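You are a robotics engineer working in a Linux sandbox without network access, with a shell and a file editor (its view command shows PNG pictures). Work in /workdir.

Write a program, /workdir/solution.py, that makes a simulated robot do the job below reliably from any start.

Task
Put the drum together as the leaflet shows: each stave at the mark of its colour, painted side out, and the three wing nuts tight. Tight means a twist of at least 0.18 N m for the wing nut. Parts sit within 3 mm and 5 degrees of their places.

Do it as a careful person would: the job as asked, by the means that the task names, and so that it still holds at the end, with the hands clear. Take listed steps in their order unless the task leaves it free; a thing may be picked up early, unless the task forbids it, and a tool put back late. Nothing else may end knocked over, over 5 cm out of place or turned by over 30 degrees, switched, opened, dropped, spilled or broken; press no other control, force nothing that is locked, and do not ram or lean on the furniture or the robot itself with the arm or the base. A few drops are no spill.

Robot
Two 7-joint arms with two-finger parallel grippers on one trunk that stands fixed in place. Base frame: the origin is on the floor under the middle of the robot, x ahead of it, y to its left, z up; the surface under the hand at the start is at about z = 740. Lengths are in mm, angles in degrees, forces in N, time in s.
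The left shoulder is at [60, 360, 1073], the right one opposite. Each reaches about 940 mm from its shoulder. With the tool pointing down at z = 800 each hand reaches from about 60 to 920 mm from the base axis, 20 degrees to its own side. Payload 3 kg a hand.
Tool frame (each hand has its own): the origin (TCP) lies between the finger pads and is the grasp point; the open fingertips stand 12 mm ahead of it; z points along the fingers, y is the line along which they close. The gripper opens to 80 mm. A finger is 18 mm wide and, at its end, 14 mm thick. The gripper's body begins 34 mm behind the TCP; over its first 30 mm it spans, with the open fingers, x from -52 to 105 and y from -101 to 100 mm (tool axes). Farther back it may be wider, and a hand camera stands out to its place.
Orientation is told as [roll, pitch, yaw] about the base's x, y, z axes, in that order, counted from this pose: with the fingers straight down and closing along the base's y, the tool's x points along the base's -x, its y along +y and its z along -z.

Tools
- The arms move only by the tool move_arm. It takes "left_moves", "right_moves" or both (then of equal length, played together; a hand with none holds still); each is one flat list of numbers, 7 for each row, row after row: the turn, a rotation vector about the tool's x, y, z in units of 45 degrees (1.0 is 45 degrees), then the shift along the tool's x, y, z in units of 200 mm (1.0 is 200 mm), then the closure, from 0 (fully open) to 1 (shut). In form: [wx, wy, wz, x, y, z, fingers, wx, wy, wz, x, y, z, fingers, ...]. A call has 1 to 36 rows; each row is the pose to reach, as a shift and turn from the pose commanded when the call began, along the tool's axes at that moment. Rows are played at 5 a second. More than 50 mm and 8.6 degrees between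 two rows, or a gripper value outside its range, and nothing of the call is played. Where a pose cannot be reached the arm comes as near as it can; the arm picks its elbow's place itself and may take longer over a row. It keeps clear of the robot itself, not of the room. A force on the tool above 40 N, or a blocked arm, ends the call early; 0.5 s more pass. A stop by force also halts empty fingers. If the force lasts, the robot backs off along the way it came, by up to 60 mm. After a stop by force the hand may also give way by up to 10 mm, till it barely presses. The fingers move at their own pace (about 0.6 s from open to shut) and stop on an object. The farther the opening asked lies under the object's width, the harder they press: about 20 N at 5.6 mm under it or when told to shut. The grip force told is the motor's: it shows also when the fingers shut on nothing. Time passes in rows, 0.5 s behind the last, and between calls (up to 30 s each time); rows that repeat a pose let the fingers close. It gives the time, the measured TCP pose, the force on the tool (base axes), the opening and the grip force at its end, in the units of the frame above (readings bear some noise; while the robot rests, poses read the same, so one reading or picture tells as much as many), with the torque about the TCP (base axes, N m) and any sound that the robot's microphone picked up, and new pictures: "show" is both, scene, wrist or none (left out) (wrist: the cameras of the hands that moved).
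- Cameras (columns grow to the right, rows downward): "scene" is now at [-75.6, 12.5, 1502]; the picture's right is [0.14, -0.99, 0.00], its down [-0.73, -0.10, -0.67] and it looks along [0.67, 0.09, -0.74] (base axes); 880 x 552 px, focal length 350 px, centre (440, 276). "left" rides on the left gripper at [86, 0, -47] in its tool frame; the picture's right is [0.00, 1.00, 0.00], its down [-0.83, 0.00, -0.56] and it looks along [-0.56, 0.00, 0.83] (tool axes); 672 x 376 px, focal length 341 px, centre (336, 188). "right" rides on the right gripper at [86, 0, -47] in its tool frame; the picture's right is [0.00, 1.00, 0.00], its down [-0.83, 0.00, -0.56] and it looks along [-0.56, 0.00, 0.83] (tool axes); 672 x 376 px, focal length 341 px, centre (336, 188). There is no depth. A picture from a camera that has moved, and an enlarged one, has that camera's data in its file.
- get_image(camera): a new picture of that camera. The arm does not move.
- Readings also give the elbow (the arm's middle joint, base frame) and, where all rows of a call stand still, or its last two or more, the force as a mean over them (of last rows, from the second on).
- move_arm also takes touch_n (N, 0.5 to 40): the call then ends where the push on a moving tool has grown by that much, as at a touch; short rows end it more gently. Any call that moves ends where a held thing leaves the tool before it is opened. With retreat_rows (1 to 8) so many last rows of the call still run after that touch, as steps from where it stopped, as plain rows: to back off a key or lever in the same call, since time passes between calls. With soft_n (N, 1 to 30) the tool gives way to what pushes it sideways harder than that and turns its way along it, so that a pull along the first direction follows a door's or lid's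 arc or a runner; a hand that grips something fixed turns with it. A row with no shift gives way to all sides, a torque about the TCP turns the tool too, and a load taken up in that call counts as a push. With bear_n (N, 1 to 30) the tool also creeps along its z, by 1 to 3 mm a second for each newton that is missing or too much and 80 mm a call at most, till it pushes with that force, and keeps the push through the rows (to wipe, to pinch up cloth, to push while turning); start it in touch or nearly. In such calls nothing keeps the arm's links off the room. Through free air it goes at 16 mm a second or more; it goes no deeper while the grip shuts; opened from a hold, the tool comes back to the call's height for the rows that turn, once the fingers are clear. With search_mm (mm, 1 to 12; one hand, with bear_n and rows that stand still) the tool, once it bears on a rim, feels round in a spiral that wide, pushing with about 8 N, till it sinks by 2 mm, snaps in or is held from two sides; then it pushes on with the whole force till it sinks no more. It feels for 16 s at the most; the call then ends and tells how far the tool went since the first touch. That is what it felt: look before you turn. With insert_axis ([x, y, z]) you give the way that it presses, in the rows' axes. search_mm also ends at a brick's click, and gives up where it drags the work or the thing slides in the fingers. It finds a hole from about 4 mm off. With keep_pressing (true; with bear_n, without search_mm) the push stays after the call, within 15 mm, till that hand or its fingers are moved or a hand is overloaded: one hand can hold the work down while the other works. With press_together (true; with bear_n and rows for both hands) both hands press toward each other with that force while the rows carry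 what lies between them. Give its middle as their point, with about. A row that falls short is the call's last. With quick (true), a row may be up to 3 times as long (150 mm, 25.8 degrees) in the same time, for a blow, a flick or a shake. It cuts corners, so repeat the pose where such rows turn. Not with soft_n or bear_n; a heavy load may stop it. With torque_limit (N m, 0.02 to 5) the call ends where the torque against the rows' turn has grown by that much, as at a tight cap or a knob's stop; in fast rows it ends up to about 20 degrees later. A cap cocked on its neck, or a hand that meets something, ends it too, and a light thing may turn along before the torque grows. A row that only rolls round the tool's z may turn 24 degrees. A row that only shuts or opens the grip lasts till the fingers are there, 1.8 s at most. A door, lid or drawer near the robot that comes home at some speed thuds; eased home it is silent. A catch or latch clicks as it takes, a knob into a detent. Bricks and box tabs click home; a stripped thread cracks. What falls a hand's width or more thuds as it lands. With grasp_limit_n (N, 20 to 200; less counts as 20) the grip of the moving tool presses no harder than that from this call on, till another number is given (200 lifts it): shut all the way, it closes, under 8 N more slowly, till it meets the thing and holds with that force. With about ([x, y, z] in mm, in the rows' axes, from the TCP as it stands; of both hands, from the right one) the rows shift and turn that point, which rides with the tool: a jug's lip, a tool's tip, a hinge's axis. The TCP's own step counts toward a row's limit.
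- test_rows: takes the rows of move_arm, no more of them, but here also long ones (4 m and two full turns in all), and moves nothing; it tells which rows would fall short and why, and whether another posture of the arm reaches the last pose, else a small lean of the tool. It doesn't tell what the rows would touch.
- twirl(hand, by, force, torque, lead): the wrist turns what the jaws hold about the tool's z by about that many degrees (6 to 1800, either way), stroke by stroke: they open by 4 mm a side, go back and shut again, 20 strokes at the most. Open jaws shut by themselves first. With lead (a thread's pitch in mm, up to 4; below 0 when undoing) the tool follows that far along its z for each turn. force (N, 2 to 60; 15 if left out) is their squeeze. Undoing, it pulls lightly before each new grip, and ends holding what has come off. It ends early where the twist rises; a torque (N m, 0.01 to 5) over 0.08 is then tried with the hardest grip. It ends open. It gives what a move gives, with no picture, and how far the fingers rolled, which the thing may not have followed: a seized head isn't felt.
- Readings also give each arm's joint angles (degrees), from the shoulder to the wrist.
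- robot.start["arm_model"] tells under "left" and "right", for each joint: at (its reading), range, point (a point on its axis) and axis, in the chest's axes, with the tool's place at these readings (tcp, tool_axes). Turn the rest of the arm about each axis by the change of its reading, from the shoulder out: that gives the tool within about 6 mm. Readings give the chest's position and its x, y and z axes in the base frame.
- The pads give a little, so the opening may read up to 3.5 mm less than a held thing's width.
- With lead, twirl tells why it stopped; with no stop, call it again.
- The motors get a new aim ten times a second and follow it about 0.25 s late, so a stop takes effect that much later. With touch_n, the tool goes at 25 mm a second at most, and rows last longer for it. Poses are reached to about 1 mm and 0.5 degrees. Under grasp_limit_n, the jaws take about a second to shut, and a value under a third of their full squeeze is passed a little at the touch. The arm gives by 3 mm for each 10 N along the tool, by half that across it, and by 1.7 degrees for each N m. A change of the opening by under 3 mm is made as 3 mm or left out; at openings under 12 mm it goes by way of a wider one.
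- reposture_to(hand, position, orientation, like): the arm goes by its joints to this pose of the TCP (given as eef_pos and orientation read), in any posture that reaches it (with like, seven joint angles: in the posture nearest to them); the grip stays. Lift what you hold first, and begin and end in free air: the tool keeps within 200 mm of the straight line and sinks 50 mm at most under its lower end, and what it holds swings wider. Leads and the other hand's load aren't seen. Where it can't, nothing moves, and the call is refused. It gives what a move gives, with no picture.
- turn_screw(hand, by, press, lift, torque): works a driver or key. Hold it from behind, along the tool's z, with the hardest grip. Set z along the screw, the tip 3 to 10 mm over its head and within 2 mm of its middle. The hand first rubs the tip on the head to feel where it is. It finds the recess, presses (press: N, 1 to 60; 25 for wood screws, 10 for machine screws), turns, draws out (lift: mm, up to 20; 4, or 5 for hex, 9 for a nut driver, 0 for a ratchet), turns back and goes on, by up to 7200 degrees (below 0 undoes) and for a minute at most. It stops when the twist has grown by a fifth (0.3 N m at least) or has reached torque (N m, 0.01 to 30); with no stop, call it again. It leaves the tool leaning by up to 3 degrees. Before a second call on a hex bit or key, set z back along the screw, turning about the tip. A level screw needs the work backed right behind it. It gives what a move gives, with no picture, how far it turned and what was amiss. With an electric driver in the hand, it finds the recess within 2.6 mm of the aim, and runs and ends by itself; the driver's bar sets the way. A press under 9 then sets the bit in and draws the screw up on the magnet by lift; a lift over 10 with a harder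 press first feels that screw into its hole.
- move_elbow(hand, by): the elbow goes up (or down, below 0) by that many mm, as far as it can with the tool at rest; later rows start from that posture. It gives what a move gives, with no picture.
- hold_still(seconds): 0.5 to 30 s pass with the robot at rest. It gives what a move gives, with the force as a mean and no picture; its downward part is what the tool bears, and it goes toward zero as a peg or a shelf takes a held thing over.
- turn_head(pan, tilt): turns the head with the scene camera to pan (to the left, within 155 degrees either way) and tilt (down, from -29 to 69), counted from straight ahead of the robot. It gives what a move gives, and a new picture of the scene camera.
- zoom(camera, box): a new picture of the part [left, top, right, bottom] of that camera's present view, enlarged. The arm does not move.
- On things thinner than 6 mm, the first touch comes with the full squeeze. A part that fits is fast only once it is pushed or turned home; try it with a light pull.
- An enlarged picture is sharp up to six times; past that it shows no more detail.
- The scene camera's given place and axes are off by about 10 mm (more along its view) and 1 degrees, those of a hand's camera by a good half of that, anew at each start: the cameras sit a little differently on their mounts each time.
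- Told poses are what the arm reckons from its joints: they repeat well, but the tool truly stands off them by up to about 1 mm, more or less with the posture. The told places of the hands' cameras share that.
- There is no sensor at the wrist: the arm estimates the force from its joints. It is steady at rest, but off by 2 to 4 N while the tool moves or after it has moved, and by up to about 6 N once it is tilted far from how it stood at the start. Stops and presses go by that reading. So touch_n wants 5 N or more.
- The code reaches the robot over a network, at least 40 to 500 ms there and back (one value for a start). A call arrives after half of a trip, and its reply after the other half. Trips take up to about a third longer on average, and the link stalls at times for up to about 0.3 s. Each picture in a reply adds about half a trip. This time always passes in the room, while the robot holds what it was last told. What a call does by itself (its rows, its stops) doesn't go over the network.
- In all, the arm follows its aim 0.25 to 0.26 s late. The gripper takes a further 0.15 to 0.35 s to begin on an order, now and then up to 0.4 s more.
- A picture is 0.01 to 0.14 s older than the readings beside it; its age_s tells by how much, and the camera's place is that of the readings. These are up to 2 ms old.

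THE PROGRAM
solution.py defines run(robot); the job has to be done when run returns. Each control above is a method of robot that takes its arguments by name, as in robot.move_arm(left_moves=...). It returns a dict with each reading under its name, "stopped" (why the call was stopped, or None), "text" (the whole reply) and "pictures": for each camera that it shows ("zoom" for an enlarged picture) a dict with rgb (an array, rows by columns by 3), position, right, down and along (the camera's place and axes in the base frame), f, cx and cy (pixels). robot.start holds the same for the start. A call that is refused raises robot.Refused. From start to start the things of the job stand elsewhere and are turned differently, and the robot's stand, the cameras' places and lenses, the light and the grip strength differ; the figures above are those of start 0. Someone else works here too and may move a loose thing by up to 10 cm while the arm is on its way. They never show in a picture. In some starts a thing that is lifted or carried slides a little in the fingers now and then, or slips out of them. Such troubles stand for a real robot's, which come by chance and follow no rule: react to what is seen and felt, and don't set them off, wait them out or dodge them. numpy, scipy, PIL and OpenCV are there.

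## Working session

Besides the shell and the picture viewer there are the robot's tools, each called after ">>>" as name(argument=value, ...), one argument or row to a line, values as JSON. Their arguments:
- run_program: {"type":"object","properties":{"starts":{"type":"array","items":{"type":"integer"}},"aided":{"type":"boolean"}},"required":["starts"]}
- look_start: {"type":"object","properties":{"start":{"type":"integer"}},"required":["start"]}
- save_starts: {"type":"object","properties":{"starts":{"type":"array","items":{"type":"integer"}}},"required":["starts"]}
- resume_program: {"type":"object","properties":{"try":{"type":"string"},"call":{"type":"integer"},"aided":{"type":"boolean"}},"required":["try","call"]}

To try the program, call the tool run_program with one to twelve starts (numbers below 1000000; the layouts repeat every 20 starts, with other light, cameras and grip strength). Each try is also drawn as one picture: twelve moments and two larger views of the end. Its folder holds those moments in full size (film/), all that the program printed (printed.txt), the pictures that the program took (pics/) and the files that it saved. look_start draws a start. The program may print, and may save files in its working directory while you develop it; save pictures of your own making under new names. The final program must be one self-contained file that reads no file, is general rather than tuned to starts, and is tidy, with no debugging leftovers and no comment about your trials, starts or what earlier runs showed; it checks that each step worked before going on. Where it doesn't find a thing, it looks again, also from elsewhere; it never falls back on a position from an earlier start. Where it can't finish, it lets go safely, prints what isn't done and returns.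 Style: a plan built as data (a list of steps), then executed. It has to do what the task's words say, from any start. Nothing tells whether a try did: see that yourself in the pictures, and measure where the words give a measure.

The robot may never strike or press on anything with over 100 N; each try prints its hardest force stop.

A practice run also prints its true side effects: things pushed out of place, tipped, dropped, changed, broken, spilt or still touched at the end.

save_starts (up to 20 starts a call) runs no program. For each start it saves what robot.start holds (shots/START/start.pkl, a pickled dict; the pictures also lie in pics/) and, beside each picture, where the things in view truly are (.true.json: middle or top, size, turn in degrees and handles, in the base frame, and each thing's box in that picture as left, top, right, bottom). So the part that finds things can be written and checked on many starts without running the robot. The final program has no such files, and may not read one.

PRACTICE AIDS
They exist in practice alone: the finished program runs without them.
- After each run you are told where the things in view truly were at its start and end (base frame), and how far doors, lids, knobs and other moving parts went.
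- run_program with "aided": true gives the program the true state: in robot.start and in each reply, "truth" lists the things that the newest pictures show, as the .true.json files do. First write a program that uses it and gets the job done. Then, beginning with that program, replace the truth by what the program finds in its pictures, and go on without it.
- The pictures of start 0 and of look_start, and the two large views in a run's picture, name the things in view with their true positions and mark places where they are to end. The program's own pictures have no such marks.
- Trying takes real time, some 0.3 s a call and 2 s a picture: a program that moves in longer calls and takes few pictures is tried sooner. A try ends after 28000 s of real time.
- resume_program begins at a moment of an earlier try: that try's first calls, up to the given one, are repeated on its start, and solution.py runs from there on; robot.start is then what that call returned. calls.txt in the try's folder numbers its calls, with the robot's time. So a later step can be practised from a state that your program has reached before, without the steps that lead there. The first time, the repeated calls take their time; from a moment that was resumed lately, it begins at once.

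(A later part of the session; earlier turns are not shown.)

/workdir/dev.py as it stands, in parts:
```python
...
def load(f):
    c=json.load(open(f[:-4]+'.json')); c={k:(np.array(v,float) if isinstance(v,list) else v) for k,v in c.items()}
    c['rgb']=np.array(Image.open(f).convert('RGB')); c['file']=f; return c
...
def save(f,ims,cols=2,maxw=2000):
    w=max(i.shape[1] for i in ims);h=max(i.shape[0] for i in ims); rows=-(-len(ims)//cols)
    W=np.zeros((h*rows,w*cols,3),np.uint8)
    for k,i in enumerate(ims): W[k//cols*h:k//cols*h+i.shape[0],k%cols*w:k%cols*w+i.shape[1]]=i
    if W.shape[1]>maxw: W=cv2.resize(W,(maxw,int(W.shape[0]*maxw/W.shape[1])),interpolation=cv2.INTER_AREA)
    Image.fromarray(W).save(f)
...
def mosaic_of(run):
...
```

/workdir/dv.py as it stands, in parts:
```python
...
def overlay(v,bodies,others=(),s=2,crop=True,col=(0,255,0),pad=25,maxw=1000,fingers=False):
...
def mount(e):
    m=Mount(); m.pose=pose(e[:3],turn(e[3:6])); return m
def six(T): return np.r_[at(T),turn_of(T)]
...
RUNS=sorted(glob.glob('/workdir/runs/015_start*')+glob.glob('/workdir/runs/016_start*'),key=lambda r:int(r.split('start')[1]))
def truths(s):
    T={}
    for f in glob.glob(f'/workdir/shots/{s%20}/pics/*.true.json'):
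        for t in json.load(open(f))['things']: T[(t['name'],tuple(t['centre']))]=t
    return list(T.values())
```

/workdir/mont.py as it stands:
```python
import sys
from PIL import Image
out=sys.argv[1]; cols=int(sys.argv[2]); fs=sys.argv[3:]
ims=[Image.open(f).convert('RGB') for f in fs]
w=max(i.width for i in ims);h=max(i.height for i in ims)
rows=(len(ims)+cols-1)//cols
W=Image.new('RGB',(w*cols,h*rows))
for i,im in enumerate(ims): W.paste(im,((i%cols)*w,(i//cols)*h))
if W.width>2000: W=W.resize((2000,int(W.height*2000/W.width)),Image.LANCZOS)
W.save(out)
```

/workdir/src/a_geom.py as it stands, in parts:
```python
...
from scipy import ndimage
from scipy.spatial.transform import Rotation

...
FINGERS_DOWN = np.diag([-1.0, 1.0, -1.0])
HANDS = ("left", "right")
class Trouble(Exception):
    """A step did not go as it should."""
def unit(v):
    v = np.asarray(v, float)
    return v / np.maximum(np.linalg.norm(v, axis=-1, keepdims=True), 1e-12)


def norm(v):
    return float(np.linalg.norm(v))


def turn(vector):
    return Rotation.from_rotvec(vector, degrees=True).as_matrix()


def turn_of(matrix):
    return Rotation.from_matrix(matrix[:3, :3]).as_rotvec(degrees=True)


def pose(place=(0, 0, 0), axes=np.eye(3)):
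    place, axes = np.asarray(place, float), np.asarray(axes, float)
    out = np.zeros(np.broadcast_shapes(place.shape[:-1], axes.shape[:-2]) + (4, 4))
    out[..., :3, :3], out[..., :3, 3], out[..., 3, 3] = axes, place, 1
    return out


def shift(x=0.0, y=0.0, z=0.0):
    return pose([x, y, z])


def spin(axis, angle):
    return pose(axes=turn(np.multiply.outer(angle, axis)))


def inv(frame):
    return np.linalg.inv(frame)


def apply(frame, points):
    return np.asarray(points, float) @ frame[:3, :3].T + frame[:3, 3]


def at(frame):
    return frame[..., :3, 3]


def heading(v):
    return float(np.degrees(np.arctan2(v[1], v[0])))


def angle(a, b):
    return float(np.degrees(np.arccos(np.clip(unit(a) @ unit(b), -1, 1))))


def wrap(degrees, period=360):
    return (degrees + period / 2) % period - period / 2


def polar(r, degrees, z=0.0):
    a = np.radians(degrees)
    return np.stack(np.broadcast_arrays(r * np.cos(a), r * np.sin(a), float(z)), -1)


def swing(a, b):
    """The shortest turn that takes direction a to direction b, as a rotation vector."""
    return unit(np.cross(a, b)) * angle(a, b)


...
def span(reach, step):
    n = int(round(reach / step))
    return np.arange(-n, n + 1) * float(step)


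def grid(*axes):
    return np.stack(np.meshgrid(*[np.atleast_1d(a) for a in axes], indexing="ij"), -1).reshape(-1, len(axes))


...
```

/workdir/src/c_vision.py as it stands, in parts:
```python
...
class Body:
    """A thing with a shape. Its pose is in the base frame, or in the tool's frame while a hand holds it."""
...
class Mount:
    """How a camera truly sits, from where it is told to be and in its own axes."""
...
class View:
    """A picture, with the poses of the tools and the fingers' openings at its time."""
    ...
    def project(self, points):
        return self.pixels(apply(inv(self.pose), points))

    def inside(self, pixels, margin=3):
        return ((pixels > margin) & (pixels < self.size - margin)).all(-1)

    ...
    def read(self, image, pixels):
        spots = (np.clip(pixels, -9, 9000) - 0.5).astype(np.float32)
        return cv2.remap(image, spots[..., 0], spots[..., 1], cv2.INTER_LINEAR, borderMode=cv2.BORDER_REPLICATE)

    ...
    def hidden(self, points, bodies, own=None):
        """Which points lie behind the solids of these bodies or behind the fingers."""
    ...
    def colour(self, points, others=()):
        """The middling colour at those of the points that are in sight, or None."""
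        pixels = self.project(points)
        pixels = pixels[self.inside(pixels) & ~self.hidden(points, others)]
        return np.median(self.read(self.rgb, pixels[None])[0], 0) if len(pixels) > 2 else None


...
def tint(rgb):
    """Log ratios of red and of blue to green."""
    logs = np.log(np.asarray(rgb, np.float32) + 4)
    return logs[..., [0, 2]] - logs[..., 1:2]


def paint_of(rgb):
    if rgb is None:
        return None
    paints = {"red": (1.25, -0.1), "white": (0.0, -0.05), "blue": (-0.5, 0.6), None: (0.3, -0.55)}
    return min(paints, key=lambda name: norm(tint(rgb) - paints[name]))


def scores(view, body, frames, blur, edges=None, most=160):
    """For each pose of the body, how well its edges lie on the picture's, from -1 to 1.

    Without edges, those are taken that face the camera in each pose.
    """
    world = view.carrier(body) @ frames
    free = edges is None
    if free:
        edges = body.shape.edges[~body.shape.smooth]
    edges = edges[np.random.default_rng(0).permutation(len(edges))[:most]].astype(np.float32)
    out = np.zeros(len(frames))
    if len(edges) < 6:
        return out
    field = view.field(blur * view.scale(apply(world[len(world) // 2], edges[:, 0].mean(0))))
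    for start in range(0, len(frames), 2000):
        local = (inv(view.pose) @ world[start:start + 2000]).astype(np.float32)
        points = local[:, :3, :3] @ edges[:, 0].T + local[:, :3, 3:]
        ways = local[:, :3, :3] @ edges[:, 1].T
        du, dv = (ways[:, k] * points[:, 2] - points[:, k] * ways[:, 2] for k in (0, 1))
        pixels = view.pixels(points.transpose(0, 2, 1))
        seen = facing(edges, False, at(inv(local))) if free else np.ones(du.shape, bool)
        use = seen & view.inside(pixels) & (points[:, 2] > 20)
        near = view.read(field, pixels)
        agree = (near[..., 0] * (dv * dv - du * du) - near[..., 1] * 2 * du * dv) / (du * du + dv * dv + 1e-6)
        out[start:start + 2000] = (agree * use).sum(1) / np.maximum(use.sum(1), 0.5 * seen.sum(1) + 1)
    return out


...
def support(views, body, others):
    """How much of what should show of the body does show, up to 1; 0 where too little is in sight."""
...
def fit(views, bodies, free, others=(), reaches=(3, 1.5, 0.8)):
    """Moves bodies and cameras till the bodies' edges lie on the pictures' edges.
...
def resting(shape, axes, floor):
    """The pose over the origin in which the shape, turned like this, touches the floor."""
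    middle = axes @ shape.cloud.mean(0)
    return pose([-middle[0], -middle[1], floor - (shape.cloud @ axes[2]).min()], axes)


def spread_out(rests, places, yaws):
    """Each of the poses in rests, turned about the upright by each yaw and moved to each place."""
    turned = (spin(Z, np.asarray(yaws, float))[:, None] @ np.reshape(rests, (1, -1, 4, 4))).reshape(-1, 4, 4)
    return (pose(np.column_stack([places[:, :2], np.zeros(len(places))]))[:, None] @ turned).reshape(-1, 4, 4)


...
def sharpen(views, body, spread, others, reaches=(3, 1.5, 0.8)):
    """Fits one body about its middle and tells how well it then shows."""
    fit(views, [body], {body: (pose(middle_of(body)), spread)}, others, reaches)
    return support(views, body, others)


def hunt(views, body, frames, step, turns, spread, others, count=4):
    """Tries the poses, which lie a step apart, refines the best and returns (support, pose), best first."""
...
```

```bash
cd /workdir && sed -i 's/^from scipy.spatial.transform import Rotation/from scipy.optimize import least_squares\nfrom scipy.spatial import cKDTree\nfrom scipy.spatial.transform import Rotation/' src/a_geom.py && cat > src/d_arm.py <<'EOF'
# ---------------------------------------------------------------- arms

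CAMERA = pose([86, 0, -47], np.column_stack([Y, [-0.827, 0, -0.562], [-0.562, 0, 0.827]]))
HAND_BOXES = np.array([[[-20, -102, -70], [20, 102, -34]], [[-32, -102, -110], [32, 102, -70]],
                       [[-52, -16, -84], [0, 16, -46]], [[70, -14, -90], [108, 14, -48]],
                       [[0, -20, -125], [95, 20, -72]], [[-46, -46, -190], [46, 46, -110]]], float)


class Dropped(Trouble):
    """The held part has left the fingers."""


def downward(yaw):
    return turn(yaw * Z) @ FINGERS_DOWN


def backed(tool, by):
    return tool @ shift(z=-by)


def raised(frame, by):
    return shift(z=by) @ frame


def hand_boxes(opening):
    y = opening / 2
    fingers = np.array([[[-9, y, -8], [9, y + 14.5, 12]], [[-10.5, y, -34], [10.5, y + 26, -8]]])
    return np.concatenate([fingers, np.sort(fingers * [1, -1, 1], axis=1), HAND_BOXES])


def hand_gaps(tool, opening, cloud, floor):
    """How far each box of the hand is from the cloud or the floor; the first four are the fingers."""
    boxes = hand_boxes(opening)
    low = tool[2, 3] + (boxes * tool[2, :3]).min(1).sum(1) - floor
    local = apply(inv(tool), cloud[abs(cloud - at(tool)).max(1) < 260])[:, None]
    outside = np.maximum(np.maximum(boxes[:, 0] - local, local - boxes[:, 1]), 0)
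    return np.linalg.norm(outside, axis=2).min(0, initial=200), low


class Arm:
    """One arm's kinematics, as far as they are needed to judge reach and room."""

    def __init__(self, hand, start):
        model = start["arm_model"][hand]
        chest = pose(start["chest position"], np.transpose(start["chest axes"]))
        self.side = 1 if hand == "left" else -1
        self.zero, self.limits = np.array(model["at"], float), np.array(model["range"], float).T
        self.points, self.axes = apply(chest, model["point"]), unit(np.array(model["axis"]) @ chest[:3, :3].T)
        self.tool = chest @ pose(model["tcp"], Rotation.from_matrix(np.transpose(model["tool_axes"])).as_matrix())
        elbow, wrist, last = self.points[[3, 5, 6]]
        inward, back = -self.side * self.axes[5] * np.sign(self.axes[5, 1]), unit(elbow - wrist)
        self.balls = [(4, wrist + 75 * inward, 56), (4, wrist + 70 * inward + 70 * back, 50),
                      (4, wrist + 45 * inward + 140 * back, 50), (4, wrist + 220 * back, 62),
                      (4, wrist + 300 * back, 65), (3, elbow, 85), (5, wrist, 58),
                      (5, (wrist + last) / 2, 55), (5, backed(self.tool, 215)[:3, 3], 55)]

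    def links(self, joints):
        turns = turn(self.axes * (joints - self.zero)[:, None])
        moves = pose(self.points - np.einsum("kij,kj->ki", turns, self.points), turns)
        return np.array(list(itertools.accumulate(moves, np.matmul)))

    def solve(self, tool, joints, rounds=8):
        """Joint angles near the given ones that bring the tool there, or None."""
        joints = np.array(joints, float)
        for _ in range(rounds):
            links = self.links(joints)
            now = links[-1] @ self.tool
            error = np.r_[at(tool) - at(now), 4 * turn_of(tool @ inv(now))]
            if norm(error) < 0.5:
                return joints
            axes = np.einsum("kij,kj->ki", links[:, :3, :3], self.axes)
            points = np.einsum("kij,kj->ki", links[:, :3, :3], self.points) + at(links)
            slope = np.hstack([np.cross(axes, at(now) - points) * np.pi / 180, 4 * axes]).T
            step = slope.T @ np.linalg.solve(slope @ slope.T + 0.02 * np.eye(6), error)
            joints = np.clip(joints + step * min(1, 25 / abs(step).max()), self.limits[0] + 4, self.limits[1] - 4)
        return None

    def posture(self, tool):
        """Joint angles for that pose with the elbow up, or None."""
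        joints = self.zero.copy()
        for frame in self.between(self.tool, tool, 120, 30):
            joints[2] *= 0.5
            joints = self.solve(frame, joints, 14)
            if joints is None:
                break
        return joints

    def bearing(self, tool):
        return heading(at(backed(tool, 207)) - self.points[0]) - 45 * self.side

    def split(self, tool):
        """The tool's lean as a rotation vector, and its yaw counted within the last joint's range."""
        lean = swing(-Z, tool[:3, 2])
        middle = self.bearing(tool)
        return lean, middle + wrap(heading((turn(-lean) @ tool[:3, :3] @ FINGERS_DOWN)[:, 0]) - middle)

    def twist(self, tool):
        """How far the last joint is from the middle of its range, about."""
        return abs(self.split(tool)[1] - self.bearing(tool))

    def stretch(self, tool):
        """How far the wrist is from the shoulder."""
        way = at(backed(tool, 207)) - self.points[0]
        along = way @ tool[:3, 2]
        return float(np.hypot(along, norm(way - along * tool[:3, 2]) - 88))

    def between(self, start, end, step, turn_step):
        """Poses from just after start up to end."""
        (lean0, yaw0), (lean1, yaw1) = self.split(start), self.split(end)
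        if norm(turn_of(inv(start) @ end)) < 30:
            yaw1 = yaw0 + wrap(yaw1 - yaw0)
        n = int(np.ceil(max(norm(at(end) - at(start)) / step, np.hypot(norm(lean1 - lean0), yaw1 - yaw0) / turn_step, 0.01)))
        return [pose(at(start) + t * (at(end) - at(start)), turn(lean0 + t * (lean1 - lean0)) @ downward(yaw0 + t * (yaw1 - yaw0)))
                for t in np.arange(1, n + 1) / n]

    def spheres(self, joints):
        links = self.links(joints)
        return np.array([apply(links[k], p) for k, p, _ in self.balls]), np.array([r for _, _, r in self.balls])

    def gap(self, joints, tree, floor):
        centres, radii = self.spheres(joints)
        return float((np.minimum(tree.query(centres)[0], centres[:, 2] - floor) - radii).min())


class Rig:
    """The robot: its readings, its moves and its pictures."""

    def __init__(self, robot):
        self.robot, self.reading = robot, robot.start
        self.arms = {hand: Arm(hand, robot.start) for hand in HANDS}
        self.mounts = {camera: Mount() for camera in HANDS + ("scene",)}
        self.closure = dict.fromkeys(HANDS, 0.0)
        self.held, self.grip = dict.fromkeys(HANDS), dict.fromkeys(HANDS, 0.0)
        self.wide = robot.start["pictures"]["scene"]

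    def tool(self, hand):
        axes = Rotation.from_euler("xyz", self.reading[hand + "_orientation"], degrees=True).as_matrix()
        return pose(self.reading[hand + "_eef_pos"], axes @ FINGERS_DOWN)

    def opening(self, hand):
        return float(self.reading[hand + "_gripper_width"])

    def force(self, hand):
        return np.array(self.reading[hand + "_contact_force"], float)

    def moment(self, hand):
        return np.array(self.reading[hand + "_moment"], float)

    def joints(self, hand):
        return np.array(self.reading[hand + "_joint angles"], float)

    def where(self, body):
        return self.tool(body.hand) @ body.pose if body.hand else body.pose

    def ask(self, control, **arguments):
        try:
            reply = getattr(self.robot, control)(**arguments)
        except self.robot.Refused as refusal:
            raise Trouble(f"{control} was refused: {refusal}") from None
        if "left_eef_pos" in reply:
            self.reading = reply
        return reply

    def play(self, hand, path, opening=None, **options):
        """Plays the poses as rows. Tells whether all of them were reached."""
        if opening is not None:
            self.closure[hand] = float(np.clip(1 - opening / 80, 0, 1))
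        aim = self.tool(hand)
        while path:
            count = 1
            while count < min(36, len(path)) and norm(turn_of(inv(aim) @ path[count])) < 160:
                count += 1
            steps = [inv(aim) @ frame for frame in path[:count]]
            rows = [float(v) for s in steps for v in (*turn_of(s) / 45, *at(s) / 200, self.closure[hand])]
            reply = self.ask("move_arm", **{hand + "_moves": rows}, **options)
            self.feel_grip(hand, reply["stopped"] or "")
            if reply["stopped"] or "out of reach" in reply["text"]:
                return False
            aim, path = path[count - 1], path[count:]
        return True

    def feel_grip(self, hand, stopped):
        part = self.held[hand]
        if part and ("left the tool" in stopped or self.opening(hand) < 0.6 * self.grip[hand]):
            self.release(hand).known = False
            raise Dropped(f"the {part.name} slipped from the fingers")

    def take(self, hand, part):
        part.pose, part.hand = inv(self.tool(hand)) @ self.where(part), hand
        self.held[hand], self.grip[hand] = part, self.opening(hand)

    def release(self, hand):
        part = self.held[hand]
        part.pose, part.hand, self.held[hand] = self.where(part), None, None
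        return part

    def path(self, hand, stops, step=35.0, turn_step=8.0):
        out = [self.tool(hand)]
        for stop in stops:
            out += self.arms[hand].between(out[-1], stop, step, turn_step)
        return out[1:]

    def move(self, hand, *stops, step=35.0, opening=None, **options):
        """Goes through the poses by straight lines, and has to arrive."""
        path = self.path(hand, stops, step)
        if not self.play(hand, path + path[-1:], opening, **options):
            raise Trouble(f"the {hand} arm fell short: {self.reading['stopped'] or 'out of reach'}")

    def feel_way(self, hand, goal, step=2.0, touch=7.0):
        """Goes slowly toward the pose till something is touched. Returns the way that is left."""
        self.play(hand, self.path(hand, [goal], step, 3), touch_n=touch)
        return norm(at(goal) - at(self.tool(hand)))

    def set_fingers(self, hand, opening):
        self.play(hand, [self.tool(hand)] * 2, opening)
        return self.opening(hand)

    def settle(self, hand, goal, points, within=0.3, back=Z):
        """Comes up to the pose, again if need be, till the points (in the tool's frame) stand right across the way."""
        for _ in range(4):
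            self.move(hand, pose(7 * back) @ goal, goal, step=7)
            miss = apply(self.tool(hand), points) - apply(goal, points)
            if np.linalg.norm(np.cross(miss, back), axis=-1).max() < within:
                break

    def view(self, picture, camera):
        return View(picture, self.mounts[camera], {hand: self.tool(hand) for hand in HANDS},
                    {hand: self.opening(hand) for hand in HANDS})

    def look(self, hand):
        return self.view(self.ask("get_image", camera=hand)["pictures"][hand], hand)

    def look_wide(self):
        self.wide = self.ask("get_image", camera="scene")["pictures"]["scene"]
        return self.view(self.wide, "scene")

    def enlarged(self, corner, size):
        bounds = [float(v) for v in (*corner, *(corner + size))]
        return self.ask("zoom", camera="scene", box=bounds)["pictures"]["zoom"]

    def look_at(self, points):
        """An enlarged picture of the scene camera that shows the points."""
        whole = View(self.wide, self.mounts["scene"])
        pixels = whole.project(points)
        size = whole.size * np.clip(((np.ptp(pixels, axis=0) + 12) / whole.size).max(), 1 / 6, 1)
        corner = np.clip((pixels.min(0) + pixels.max(0) - size) / 2, 0, whole.size - size)
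        return self.view(self.enlarged(corner, size), "scene")

    def look_over(self, points, factor=4):
        """The same, put together from several pictures that are each enlarged by the factor."""
        whole = View(self.wide, self.mounts["scene"])
        pixels, size = np.clip(whole.project(points), 0, whole.size), whole.size // factor
        counts = np.ceil(np.ptp(pixels, axis=0) / size).astype(int)
        corner = np.clip(np.round((pixels.min(0) + pixels.max(0) - counts * size) / 2), 0, whole.size - counts * size)
        tiles = [[self.enlarged(corner + size * [i, j], size) for i in range(counts[0])] for j in range(counts[1])]
        return self.view(dict(tiles[0][0], rgb=np.vstack([np.hstack([t["rgb"] for t in row]) for row in tiles])), "scene")


EOF
cat > t3.py <<'EOF'
from dv import *
S=pickle.load(open('shots/3/start.pkl','rb'))
class Rb: start=S
rig=Rig(Rb)
print(S['pictures']['scene'].keys())
for h in HANDS:
    a=rig.arms[h]; print(six(inv(rig.tool(h))@a.tool), a.spheres(a.zero)[0].round().tolist())
    for p,yaw in [([600,0,900],0),([780,55,961],-45),([780,55,961],100),([450,-300,760],90),([380,600*a.side,1100],0),([500,200,760],-170),([500,200,760],170)]:
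        T=pose(p,downward(yaw)); t=time.time(); q=a.posture(T); print(h,p,yaw,None if q is None else q.round(),round(a.stretch(T)),round(a.twist(T)),round(time.time()-t,3))
EOF
python t3.py; grep -h -m3 "out of reach" runs/*/log.txt | head -3; sed -n 1,30p runs/019_start40/log.txt
```

```text
dict_keys(['position', 'right', 'down', 'along', 'f', 'cx', 'cy', 'age_s', 'rgb'])
[ 0.    0.2  -0.   -0.03 -0.03 -0.02] [[445.0, 221.0, 1207.0], [385.0, 236.0, 1240.0], [328.0, 270.0, 1274.0], [266.0, 326.0, 1312.0], [197.0, 337.0, 1350.0], [116.0, 349.0, 1395.0], [457.0, 295.0, 1207.0], [500.0, 288.0, 1153.0], [544.0, 282.0, 1214.0]]
left [600, 0, 900] 0 [ 26.  29.   9. 104.  -6.  47.  37.] 562 79 0.002
left [780, 55, 961] -45 [ 19.  53.   8.  53.  -6.  74. -20.] 701 23 0.002
left [780, 55, 961] 100 None 701 168 0.004
left [450, -300, 760] 90 [  46.   68.   22.   61.  -24.   56. -201.] 687 166 0.004
left [380, 600, 1100] 0 [-17. -29. -18. 142.  -9.  66. -29.] 390 8 0.002
left [500, 200, 760] -170 [   9.   26.    8.  141.  -15.   14. -139.] 395 105 0.003
left [500, 200, 760] 170 [   8.   26.    9.  140.  -17.   14. -158.] 395 125 0.003
[ 0.    0.2  -0.1  -0.01  0.01  0.05] [[491.0, -180.0, 1218.0], [430.0, -200.0, 1247.0], [375.0, -239.0, 1276.0], [315.0, -300.0, 1310.0], [244.0, -317.0, 1344.0], [162.0, -337.0, 1382.0], [509.0, -252.0, 1218.0], [552.0, -242.0, 1164.0], [594.0, -231.0, 1226.0]]
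right [600, 0, 900] 0 [ 27.  29.   7. 104.  -5.  47.  37.] 562 79 0.001
right [780, 55, 961] -45 None 749 120 0.003
right [780, 55, 961] 100 None 749 25 0.004
right [450, -300, 760] 90 [  5.  20.   2. 154.  -6.   6. -76.] 324 36 0.002
right [380, -600, 1100] 0 [-16. -29. -19. 142. -10.  66. -28.] 390 8 0.002
right [500, 200, 760] -170 [  37.   56.   19.   83.  -22.   45. -126.] 633 93 0.004
right [500, 200, 760] 170 [  37.   56.   18.   83.  -22.   45. -107.] 633 73 0.003
right hand out of reach, approached as far as the arm can: row 4 (row 4: the arm is stretched; short by 7.0 mm and 2.0 degrees)
clock: 32.7
left_eef_pos: [399.9, 550.0, 1099.7]
left_orientation: [0.0, 0.0, 0.0]
left_contact_force: [0.3, -0.5, -0.9]
left_moment: [0.19, -0.05, -0.13]
left_gripper_width: 80.1
left_gripper_force: 0.0
left_joint angles: [-8.8, -30.9, -18.2, 143.3, -10.0, 66.7, -20.5]
left_elbow: [-38.0, 371.1, 1384.1]
right_eef_pos: [425.6, -330.2, 801.5]
right_orientation: [0.0, 0.3, 89.9]
right_contact_force: [0.1, 2.9, -1.0]
right_moment: [-0.25, 0.06, 0.0]
right_gripper_width: 53.1
right_gripper_force: 0.0
right_joint angles: [17.8, 9.2, -11.0, 160.9, 7.9, 10.2, -90.6]
right_elbow: [188.9, -335.0, 1372.0]
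right joints allow a turn about the tool's z of: [250.0, -170.0]
chest position: [-0.2, 0.0, 1072.9]
chest axes: [[1.0, 0.0, 0.0], [0.0, 1.0, 0.0], [0.0, 0.0, 1.0]]
head pan, tilt: [6.6, 46.5]

clock: 34.5
left_eef_pos: [399.9, 549.8, 1099.8]
left_orientation: [0.0, 0.0, 0.0]
left_contact_force: [-0.9, -0.7, -1.0]
left_moment: [0.23, -0.1, -0.13]
left_gripper_width: 80.1
left_gripper_force: 0.1
left_joint angles: [-8.7, -30.9, -18.2, 143.3, -10.0, 66.7, -20.5]
```

```bash
cd /workdir && cat > t3.py <<'EOF'
from dv import *
rows=[]
for r in RUNS:
    c=mosaic_of(r); v=View(c,Mount())
    P=grid(np.arange(320,960,1.5),np.arange(-480,620,1.5),748).reshape(-1,len(np.arange(-480,620,1.5)),3)
    im=v.read(v.rgb,v.project(P)); t=tint(cv2.GaussianBlur(im,(0,0),1))
    med=np.median(t[60:330,150:600].reshape(-1,2),0); mb=np.median(im[60:330,150:600].reshape(-1,3),0)
    print(r[-8:],med,mb)
    d=t-med
    gold=(d[...,1]<-.3)&(d[...,0]<.2); dark=(d[...,0]<-.17)&(d[...,1]>.3)&(im.max(2)<.62*mb[0]); wood=(abs(d).max(2)<.16)
    o=im.copy(); o[wood]=(0,70,0); o[gold]=(255,255,0); o[dark]=(255,0,255)
    rows.append(o[::-1,::-1])
save('v/a.png',rows,3)
EOF
python t3.py
```

```text
5_start1 [ 0.22 -0.4 ] [88. 69. 46.]
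5_start2 [ 0.16 -0.4 ] [94. 78. 53.]
6_start3 [ 0.23 -0.42] [96. 75. 49.]
5_start4 [ 0.19 -0.4 ] [99. 80. 54.]
6_start5 [ 0.11 -0.35] [91. 80. 56.]
5_start6 [ 0.17 -0.34] [95. 79. 55.]
6_start7 [ 0.19 -0.44] [100.  81.  52.]
6_start8 [ 0.2  -0.39] [115.  92.  62.]
6_start9 [ 0.16 -0.3 ] [106.  89.  64.]
_start10 [ 0.23 -0.39] [116.  91.  61.]
_start11 [ 0.27 -0.43] [94. 72. 47.]
_start13 [ 0.25 -0.43] [83. 63. 41.]
```

View /workdir/v/a.png

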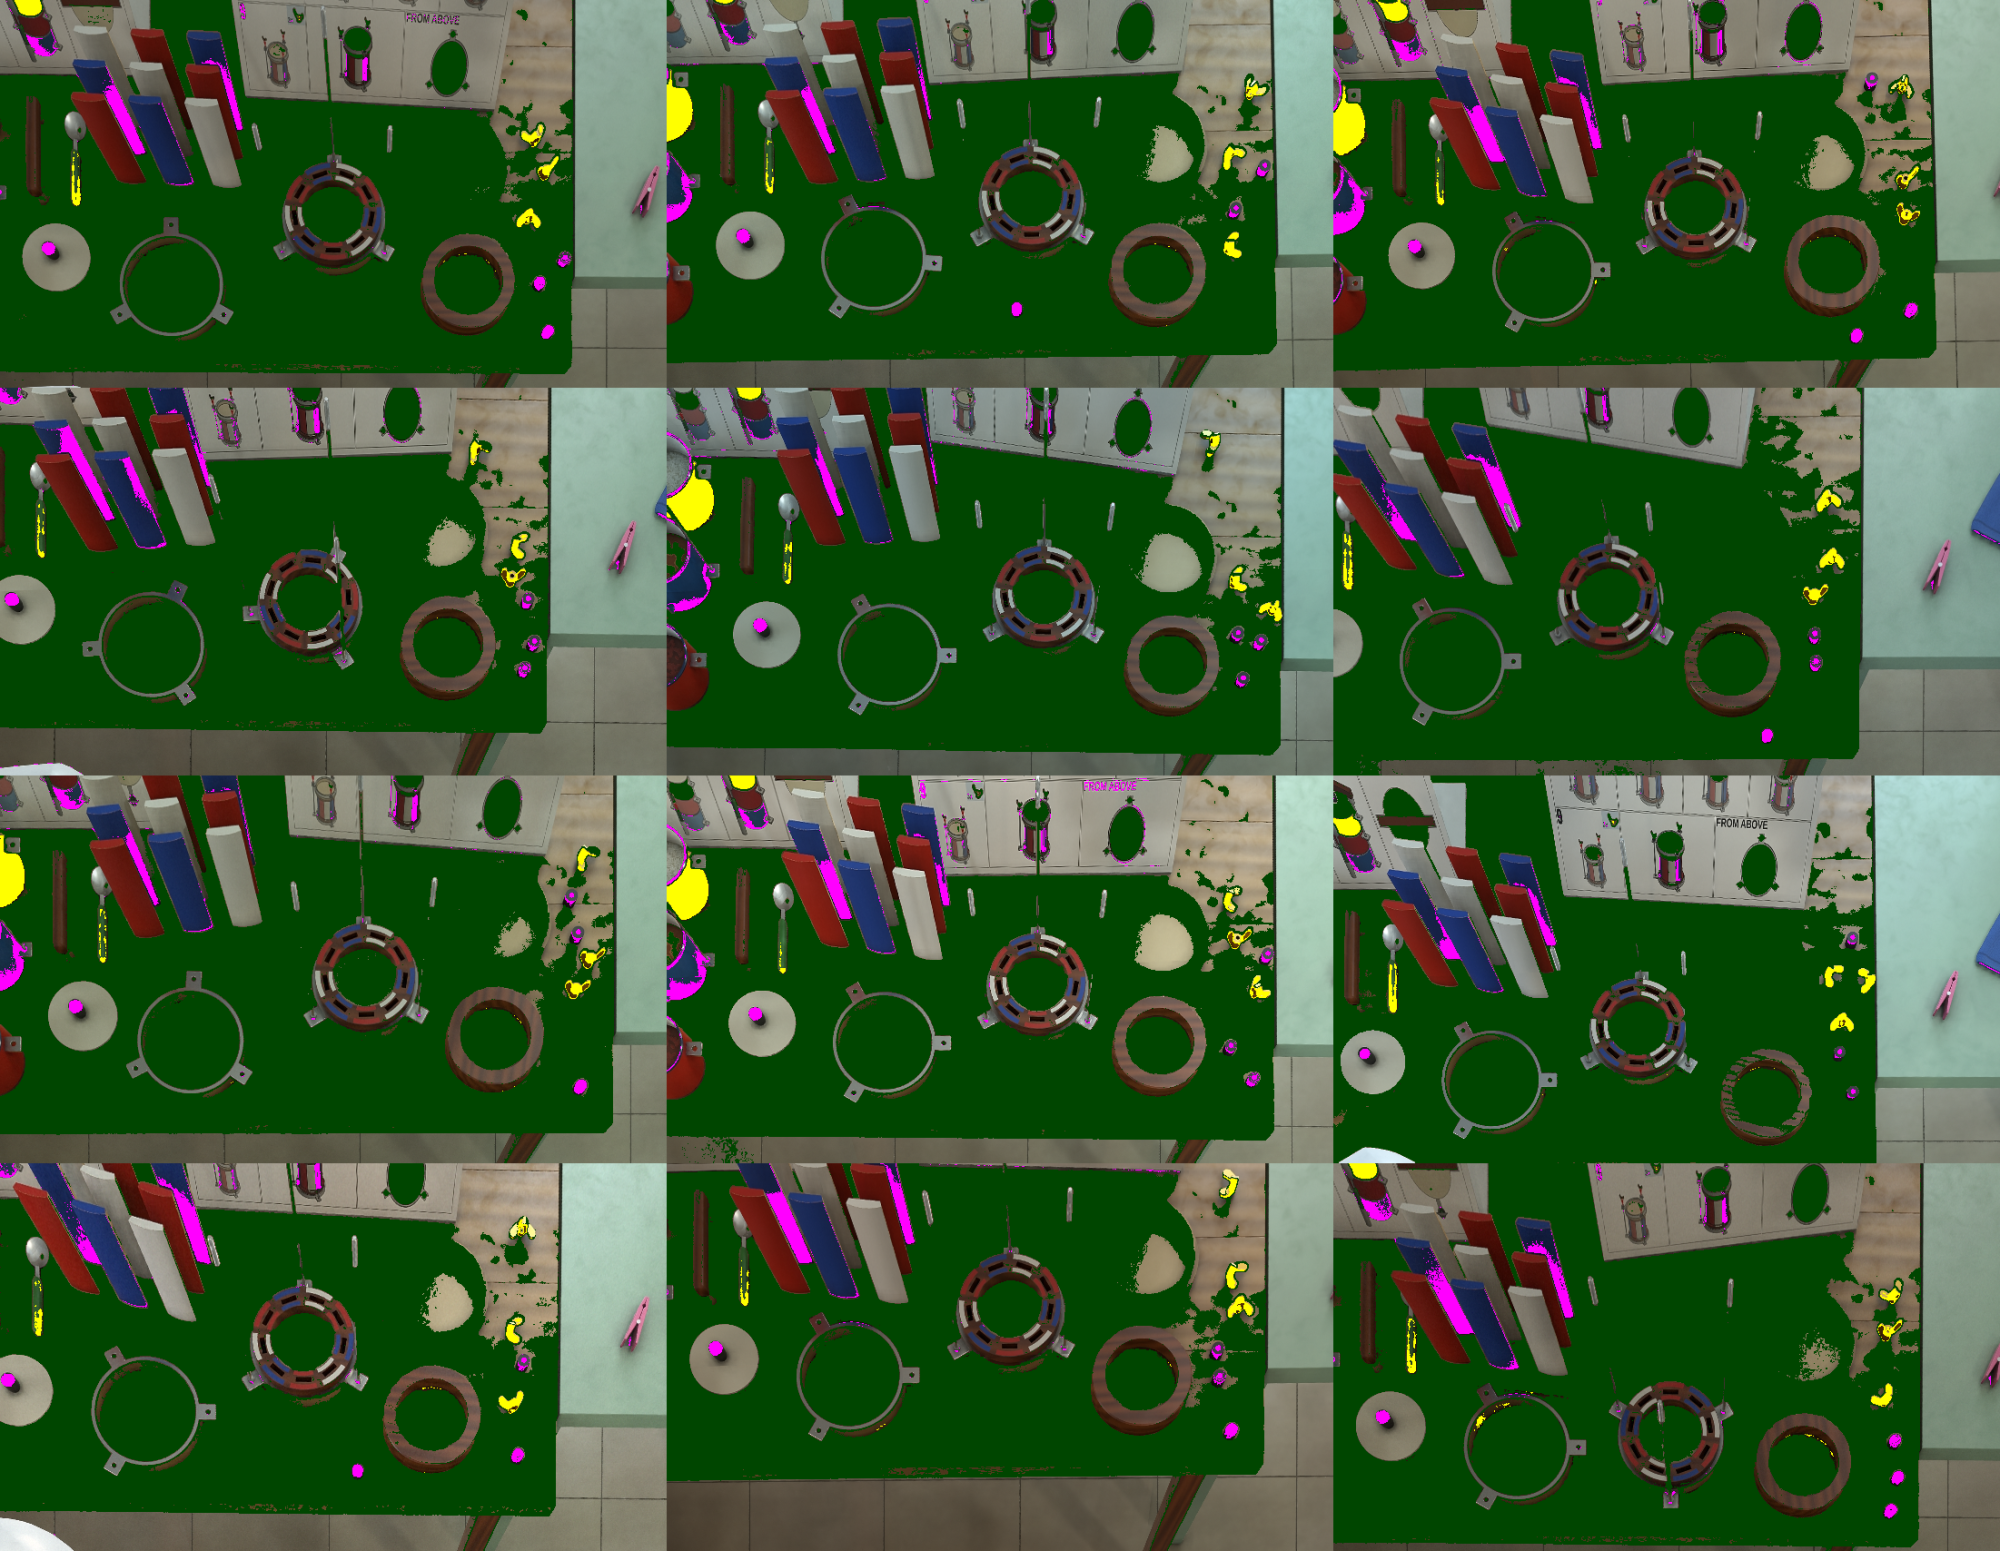

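```bash
cd /workdir && python - <<'EOF'
s=open('src/c_vision.py').read()
a=s.index('def paint_of'); b=s.index('def scores')
s=s[:a]+'''PAINTS = {"red": (1.1, -0.15), "white": (0.0, -0.03), "blue": (-0.5, 0.6), "wood": (0.27, -0.45)}


def paint_map(rgb):
    """For each colour, the number of the paint that it is most like."""
    return np.linalg.norm(tint(rgb)[..., None, :] - np.array(list(PAINTS.values()), np.float32), axis=-1).argmin(-1)


def paint_of(rgb):
    return None if rgb is None else list(PAINTS)[paint_map(rgb)]


'''+s[b:]
open('src/c_vision.py','w').write(s)
EOF
cat > src/e_find.py <<'EOF'
# ---------------------------------------------------------------- finding things

TABLE = 740.0
AREA = np.array([[300, -500], [980, 620]], float)
FLAT = [4, 4, 1, 0.3, 0.3, 4]
LYING_NUT = [turn(pitch * Y) @ turn(roll * Z) for pitch, roll in ((106, 0), (90, 0), (90, 22), (90, -22))]
RESTS = {"ring": [np.eye(3)], "head": [np.eye(3)], "hoop": [np.eye(3)], "buffer": [np.eye(3), turn(90 * Y)],
         "nut": LYING_NUT + [np.eye(3), turn(180 * Y)]}


def chart(view, height, step, area=AREA):
    """The picture as seen from above at that height: its points, their colours, and which are in sight."""
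    xs, ys = (np.arange(low, high, step) for low, high in np.transpose(area))
    points = grid(xs, ys, height).reshape(len(xs), len(ys), 3)
    pixels = view.project(points)
    return points, view.read(view.rgb, pixels), view.inside(pixels)


def summits(points, values, size, least):
    found = (values == ndimage.maximum_filter(values, size)) & (values > least)
    return points[found][np.argsort(-values[found])]


def find_base(view, base):
    """Finds the base by its circle of marks, in a picture whose camera may be well off. Tells how well it shows."""
    points, image, seen = chart(view, TABLE + BASE_HEIGHT, 2.0)
    radius = np.hypot(*np.meshgrid(span(82, 2), span(82, 2)))
    marks = ((abs(radius - 55) < 5) | (abs(radius - 75) < 6)).astype(np.float32)
    paints = paint_map(image)
    shares = np.min([cv2.filter2D(((paints == k) & seen).astype(np.float32), -1, marks / marks.sum()) for k in range(3)], 0)
    found = [(0, base.pose)]
    for spot in summits(points, shares, 41, 0.02)[:2]:
        toward = (at(view.pose) - spot) / (view.pose[2, 3] - spot[2])
        rests = [pose(toward * rise + TABLE * Z) for rise in span(30, 6)]
        frames = (pose(spot * [1, 1, 0] + grid(span(9, 3), span(9, 3), 0))[:, None, None] @ np.array(rests)[:, None]
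                  @ spin(Z, span(18, 4))).reshape(-1, 4, 4)
        found += hunt([view], base, frames, 3, span(3, 1), [4, 4, 8, 1.5, 1.5, 4], [], 3)
    best = max(found, key=lambda f: f[0])[1]
    found = []
    for turned in 0, 40, 80:
        base.pose = best @ spin(Z, turned)
        found.append((sharpen([view], base, [4, 4, 8, 1.5, 1.5, 2], []), base.pose))
    quality, base.pose = max(found, key=lambda f: f[0])
    return quality


def find_round(views, body, floor, others, area=AREA):
    """Places where the ring, the head or the hoop may lie flat, as (support, pose), best first."""
    places = grid(*(np.arange(low, high, 4.0) for low, high in np.transpose(area)))
    for other in others:
        if other.kind in ("ring", "head", "hoop", "base") and other is not body and other.known and not other.hand:
            places = places[np.linalg.norm(places - at(other.pose)[:2], axis=1) > 140]
    if not len(places):
        return []
    turns = span(60, 2) if body.kind == "hoop" else [0]
    return hunt(views, body, spread_out(shift(z=floor), places, [0]), 4, turns, FLAT, others, 5)


def likeness(view, kind, height, area):
    """Where, seen from above, the picture is brassier (nut) or blacker (buffer) than its surroundings."""
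    points, image, seen = chart(view, height, 1.5, np.array(area) + [[-40], [40]])
    ground, image = cv2.medianBlur(image, 51), cv2.GaussianBlur(image, (0, 0), 0.8)
    if kind == "nut":
        like = (tint(image)[..., 1] < tint(ground)[..., 1] - 0.22) & (tint(image)[..., 0] > 0)
    else:
        like = (abs(tint(image)).max(-1) < 0.25) & (image.max(-1) < 0.8 * ground.max(-1))
    return points, cv2.GaussianBlur((like & seen).astype(np.float32), (0, 0), 5.5 if kind == "nut" else 4)


def find_small(views, body, floor, others, area=AREA, most=8):
    """Places where a buffer or a nut may lie, as (support, pose), best first."""
    points, like = likeness(views[0], body.kind, floor + 8, area)
    spots = summits(points, like, 17, 0.2 if body.kind == "nut" else 0.35)
    spots = spots[((spots[:, :2] > area[0]) & (spots[:, :2] < area[1])).all(1)]
    rest = [b for b in others if b is not body]
    rests = [resting(body.shape, axes, floor) for axes in RESTS[body.kind]]
    found = []
    for spot in spots[~views[0].hidden(spots + 8 * Z, rest)][:most]:
        frames = spread_out(rests, spot[:2] + grid(span(8, 1.6), span(8, 1.6)), np.arange(0, 360, 9))
        found += hunt(views, body, frames, 1.6, span(4, 2), [2, 2, 1, 4, 4, 4], rest, 4)[:1]
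    return sorted(found, key=lambda f: -f[0])


def painted_side(stave):
    return apply(stave.pose, (polar(69.6, span(12, 6) + 90) - 63.5 * Y + np.arange(-100, 0, 8)[:, None, None] * Z).reshape(-1, 3))


def stave_paint(views, stave, others):
    """The paint that shows on the stave's outer side and top end."""
    points = np.concatenate([painted_side(stave), apply(stave.pose, grid(span(15, 3), span(3, 3), 0.5))])
    paints = [paint_of(view.colour(points, others + [stave])) for view in views]
    return next((p for p in paints if p), None)


EOF
cat > t2.py <<'EOF'
from dv import *
out={}; ims=[]
for r in RUNS[int(sys.argv[1])::2]:
    s=int(r.split('start')[1]); T=truths(s); t0=time.time()
    v=View(mosaic_of(r),Mount())
    base=Body('base',BASE,np.eye(4)); q=find_base(v,base); o=f'{s}: base {q:.2f} {six(base.pose)}'
    # stand-in for hand calibration
    seen=base.pose.copy(); tr=np.array([t['centre'] for t in T if 'base' in t['name']][0])
    yaw=heading(seen[:,0]); cl=apply(spin(Z,yaw),BASE.cloud); mid=(cl.min(0)+cl.max(0))/2
    base.pose=pose([tr[0]-mid[0],tr[1]-mid[1],740],turn(yaw*Z))
    v.mount.pose=inv(v.told)@base.pose@inv(seen)@v.told
    fit([v],[base],{v.mount:(v.mount.pose,[10,10,20,1,1,1])}); o+=f' mount {six(v.mount.pose)}\n  '
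    B=[base]
    b=Body('rack',FULL_RACK,np.eye(4)); F=hunt([v],b,spread_out(shift(z=740),grid(np.arange(500,950,7.),np.arange(-300,620,7.)),90+span(30,6)),7,span(4,1),FLAT,B,2); b.pose=F[0][1]; o+=f'rack {F[0][0]:.2f}'
    rack=Body('rack',RACK,b.pose); B.append(rack)
    S=[Body('stave',STAVE,rack.pose@shift(*p,140)) for p in RACK_PLACES]; B+=S
    o+=' '+''.join(str(stave_paint([v],x,B))[0] for x in S)+' %.2f'%min(support([v],x,B) for x in S)
    for kind,shape in [('ring',RING),('hoop',HOOP),('head',HEAD)]:
        b=Body(kind,shape,np.eye(4)); F=find_round([v],b,740,B); b.pose=F[0][1]; B.append(b)
        tr=np.mean([t['centre'] for t in T if kind in t['name']],0)
        o+=f" {kind} {F[0][0]:.2f}/{max([f[0] for f in F if norm(at(f[1])-at(b.pose))>20]+[0]):.2f} e{(at(b.pose)-tr)[:2].round()}"
    for kind,shape in [('buffer',BUFFER),('nut',NUT)]:
        b=Body(kind,shape,np.eye(4)); F=find_small([v],b,740,B)
        o+=f'\n  {kind} '+' '.join(f"{f[0]:.2f}{at(f[1])[:2].round()}t{angle(f[1][:3,2],Z):.0f}/{90-angle(f[1][:3,1],Z):.0f}" for f in F[:5])
        N=[Body(kind,shape,f[1]) for f in F[:3]]; B+=N
        if kind=='nut': ims+=[overlay(v,[n],B,maxw=220,pad=8) for n in N]
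    print(o,round(time.time()-t0),flush=True)
    out[s]=(v.mount.pose,[(x.kind,x.pose) for x in B])
pickle.dump(out,open(f'coarse{sys.argv[1]}.pkl','wb')); save(f'v/n{sys.argv[1]}.png',ims,9)
EOF
export OMP_NUM_THREADS=1; python t2.py 0 > o0.txt & python t2.py 1 > o1.txt; wait; cat o0.txt o1.txt; python mont.py v/a.png 1 v/n0.png v/n1.png
```

```text
1: base 0.05 [827.15 196.86 754.73   0.17  -0.15   2.15] mount [ 129.35  188.7  -153.96   -0.18    0.14   -0.15]
  rack 0.16 NNwNNwNNw -0.02 ring 0.43/0.32 e[-132.   97.] hoop 0.31/0.00 e[ -60. -595.] head 0.14/0.14 e[ -84. -115.]
  buffer 0.50[722.  31.]t93/-0 0.43[ 828. -363.]t2/-1 0.37[628. 481.]t85/0 0.33[ 882. -334.]t90/0 0.20[976. 404.]t3/1
  nut 0.29[425. 241.]t91/-21 0.28[488. 154.]t90/21 0.27[532. 293.]t90/0 0.26[517. 477.]t90/-28 0.24[961. 520.]t88/-21 6
3: base 0.05 [688.41 260.61 765.13   0.21  -0.72  12.15] mount [240.8   50.48 -30.89  -0.87   0.19   0.22]
  rack 0.18 brwwwbwbr -0.03 ring 0.44/0.39 e[-10.  -4.] hoop 0.32/0.00 e[  65. -684.] head 0.40/0.28 e[-296.  217.]
  buffer 0.75[ 331. -483.]t1/-0 0.61[475. 226.]t3/1 0.41[ 966. -322.]t92/0 0.36[ 950. -349.]t85/0 0.33[ 961. -446.]t90/-0
  nut 0.40[590.  94.]t1/-0 0.33[775. -70.]t87/-2 0.23[561. 355.]t104/4 0.20[393. 338.]t93/-0 0.19[861. 242.]t88/2 6
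5: base 0.08 [1007.68  271.66  719.68    0.15   -0.35   35.45] mount [ 230.84  251.29 -268.65   -0.4     0.51   -0.18]
  rack 0.07 NNwNNwNNw -0.07 ring 0.35/0.00 e[-183. -255.] hoop 0.16/0.15 e[  46. -449.] head 0.16/0.16 e[-416.  -58.]
  buffer 0.47[ 715. -228.]t89/0 0.41[ 731. -128.]t94/-0 0.34[926. 186.]t91/0 0.33[ 732. -343.]t91/-0 0.22[958. 348.]t5/4
  nut 0.32[464.   4.]t90/-20 0.30[386.  89.]t90/-23 0.26[425.  17.]t89/-22 0.26[895. 311.]t91/-1 0.23[517. 140.]t89/23 6
7: base 0.02 [849.06 377.07 714.87   0.2   -0.58 -13.01] mount [ 367.13  149.23 -183.     -0.59    0.16    0.01]
  rack 0.31 wwwbrwrwb -0.05 ring 0.34/0.29 e[-107. -166.] hoop 0.38/0.00 e[-230. -349.] head 0.17/0.16 e[-248.  522.]
  buffer 0.51[ 865. -298.]t88/-0 0.48[ 856. -406.]t90/0 0.46[ 693. -439.]t89/-0 0.40[849. 321.]t88/0 0.36[370. 132.]t2/0
  nut 0.37[587. 315.]t89/-1 0.32[526.  -6.]t90/-0 0.23[669.  33.]t93/-22 0.22[548. 277.]t90/1 0.20[811. 151.]t86/-4 6
9: base 0.01 [745.53 407.63 750.19  -0.13  -0.51  -0.55] mount [ 290.94  128.35 -116.81   -0.94    0.06    0.16]
  rack 0.16 NwwNwwNww -0.03 ring 0.41/0.40 e[ -21. -274.] hoop 0.23/0.00 e[-139. -549.] head 0.18/0.15 e[-285.  522.]
  buffer 0.61[318. 263.]t3/1 0.44[ 836. -475.]t4/4 0.42[981. 387.]t86/0 0.41[ 884. -432.]t90/0 0.27[ 882. -324.]t3/-3
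  nut 0.28[448. 120.]t90/-21 0.28[567.  -7.]t89/-24 0.27[668. 288.]t87/18 0.25[ 802. -220.]t87/-0 0.21[440.  45.]t90/-20 6
11: base 0.05 [816.18 293.4  763.54  -0.2   -0.17  -7.83] mount [231.6  123.07 -76.14  -0.08   0.23   0.63]
  rack 0.65 brwrwbwbr 0.57 ring 0.65/0.41 e[-138. -245.] hoop 0.78/0.37 e[-146. -252.] head 0.59/0.00 e[-138. -248.]
  buffer 0.69[ 833. -242.]t89/-0 0.60[ 827. -101.]t93/-1 0.52[498. 278.]t5/4 0.43[ 984. -445.]t94/0 0.36[ 846. -100.]t94/-0
  nut 0.36[663. 410.]t91/2 0.28[876. 507.]t2/1 0.28[788. 239.]t87/21 0.25[616. 139.]t93/-19 0.23[885. 420.]t88/-18 6
2: base 0.04 [790.7  358.66 719.16   0.36   0.19 -17.52] mount [ 356.66  112.24 -132.75    0.09    0.27   -0.34]
  rack 0.51 brwrwbwbr 0.32 ring 0.36/0.31 e[ -14. -148.] hoop 0.50/0.15 e[-166. -350.] head 0.15/0.13 e[-213.  515.]
  buffer 0.80[ 308. -325.]t1/0 0.51[ 903. -342.]t92/-0 0.50[ 897. -224.]t89/0 0.42[ 910. -449.]t88/-0 0.36[884. 337.]t92/-0
  nut 0.28[803. 398.]t106/-1 0.25[817. 290.]t87/-18 0.22[643. 321.]t91/-23 0.19[856. 162.]t85/-3 0.18[662. 262.]t90/23 5
4: base 0.03 [845.34 458.65 746.85  -0.38   0.52  -9.69] mount [ 354.82  238.22 -188.74    0.6    -0.35    0.22]
  rack 0.33 NNwNNwNNw -0.03 ring 0.39/0.37 e[-212. -123.] hoop 0.37/0.00 e[ -87. -818.] head 0.19/0.16 e[-316.  508.]
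  buffer 0.60[ 898. -489.]t4/-0 0.42[747. -90.]t90/-0 0.40[316. 233.]t5/-5 0.38[ 753. -341.]t88/-0 0.36[ 749. -204.]t89/-0
  nut 0.33[446.  50.]t90/26 0.30[715. 485.]t5/2 0.28[603.   7.]t91/-19 0.26[ 841. -182.]t90/0 0.20[549. 354.]t102/-2 6
6: base 0.04 [715.81 418.94 772.65   0.31  -0.39  74.49] mount [264.8  103.9  -56.53  -0.22   0.33  -0.35]
  rack 0.44 brwrwbwbr 0.23 ring 0.45/0.44 e[-11. -77.] hoop 0.47/0.35 e[-125. -292.] head 0.48/0.00 e[-113. -269.]
  buffer 0.79[ 376. -444.]t2/0 0.75[ 420. -442.]t2/-2 0.59[414. 338.]t4/0 0.41[929.  41.]t91/-0 0.40[ 882. -299.]t87/-0
  nut 0.69[553. 207.]t1/-0 0.56[ 484. -441.]t2/0 0.55[ 550. -470.]t90/-1 0.53[ 643. -460.]t90/-0 0.40[706. 147.]t1/-1 6
8: base 0.04 [773.63 239.27 718.64   0.61  -0.39  28.98] mount [ 208.98   83.82 -112.23   -0.1     0.48   -0.62]
  rack 0.67 brwrwbwbr 0.62 ring 0.66/0.45 e[-134. -223.] hoop 0.76/0.42 e[-149. -225.] head 0.61/0.00 e[-135. -221.]
  buffer 0.46[448. 262.]t6/2 0.39[ 889. -314.]t92/0 0.36[ 882. -189.]t98/0 0.34[ 890. -418.]t94/-0 0.27[ 918. -198.]t90/-0
  nut 0.28[745. 200.]t88/21 0.28[819. 403.]t95/-1 0.26[822. 491.]t4/-2 0.24[673. 351.]t88/-31 0.23[ 974. -164.]t90/1 6
10: base 0.04 [796.6  387.73 772.87   0.5   -0.43 -13.19] mount [277.22 129.95 -88.78  -0.59   0.31  -0.41]
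  rack 0.63 brwrwbwbr 0.55 ring 0.56/0.35 e[-170. -282.] hoop 0.77/0.39 e[-176. -291.] head 0.56/0.00 e[-172. -284.]
  buffer 0.55[415. 290.]t5/2 0.41[886. -29.]t91/0 0.40[ 884. -167.]t95/0 0.38[ 914. -150.]t90/-0 0.36[862. 486.]t94/-0
  nut 0.64[579. 159.]t0/0 0.33[558.  82.]t0/-0 0.25[ 976. -126.]t92/-1 0.24[834. 313.]t84/-1 0.20[646. 397.]t107/4 6
13: base 0.03 [678.26 309.95 769.83  -0.1    0.84  54.01] mount [246.12 174.32 -99.53   0.84  -0.49   0.22]
  rack 0.13 wwwwrwNww -0.07 ring 0.45/0.29 e[-159.  -31.] hoop 0.26/0.00 e[ -49. -709.] head 0.20/0.14 e[-365.  210.]
  buffer 0.57[336. 272.]t6/5 0.32[ 798. -219.]t89/-0 0.24[ 836. -229.]t89/0 0.24[679. 476.]t84/0 0.19[911. 491.]t5/-0
  nut 0.30[552. 200.]t91/-21 0.30[714. 426.]t90/3 0.29[606.  84.]t91/25 0.28[449. 149.]t3/3 0.25[ 722. -246.]t89/-2 6
```

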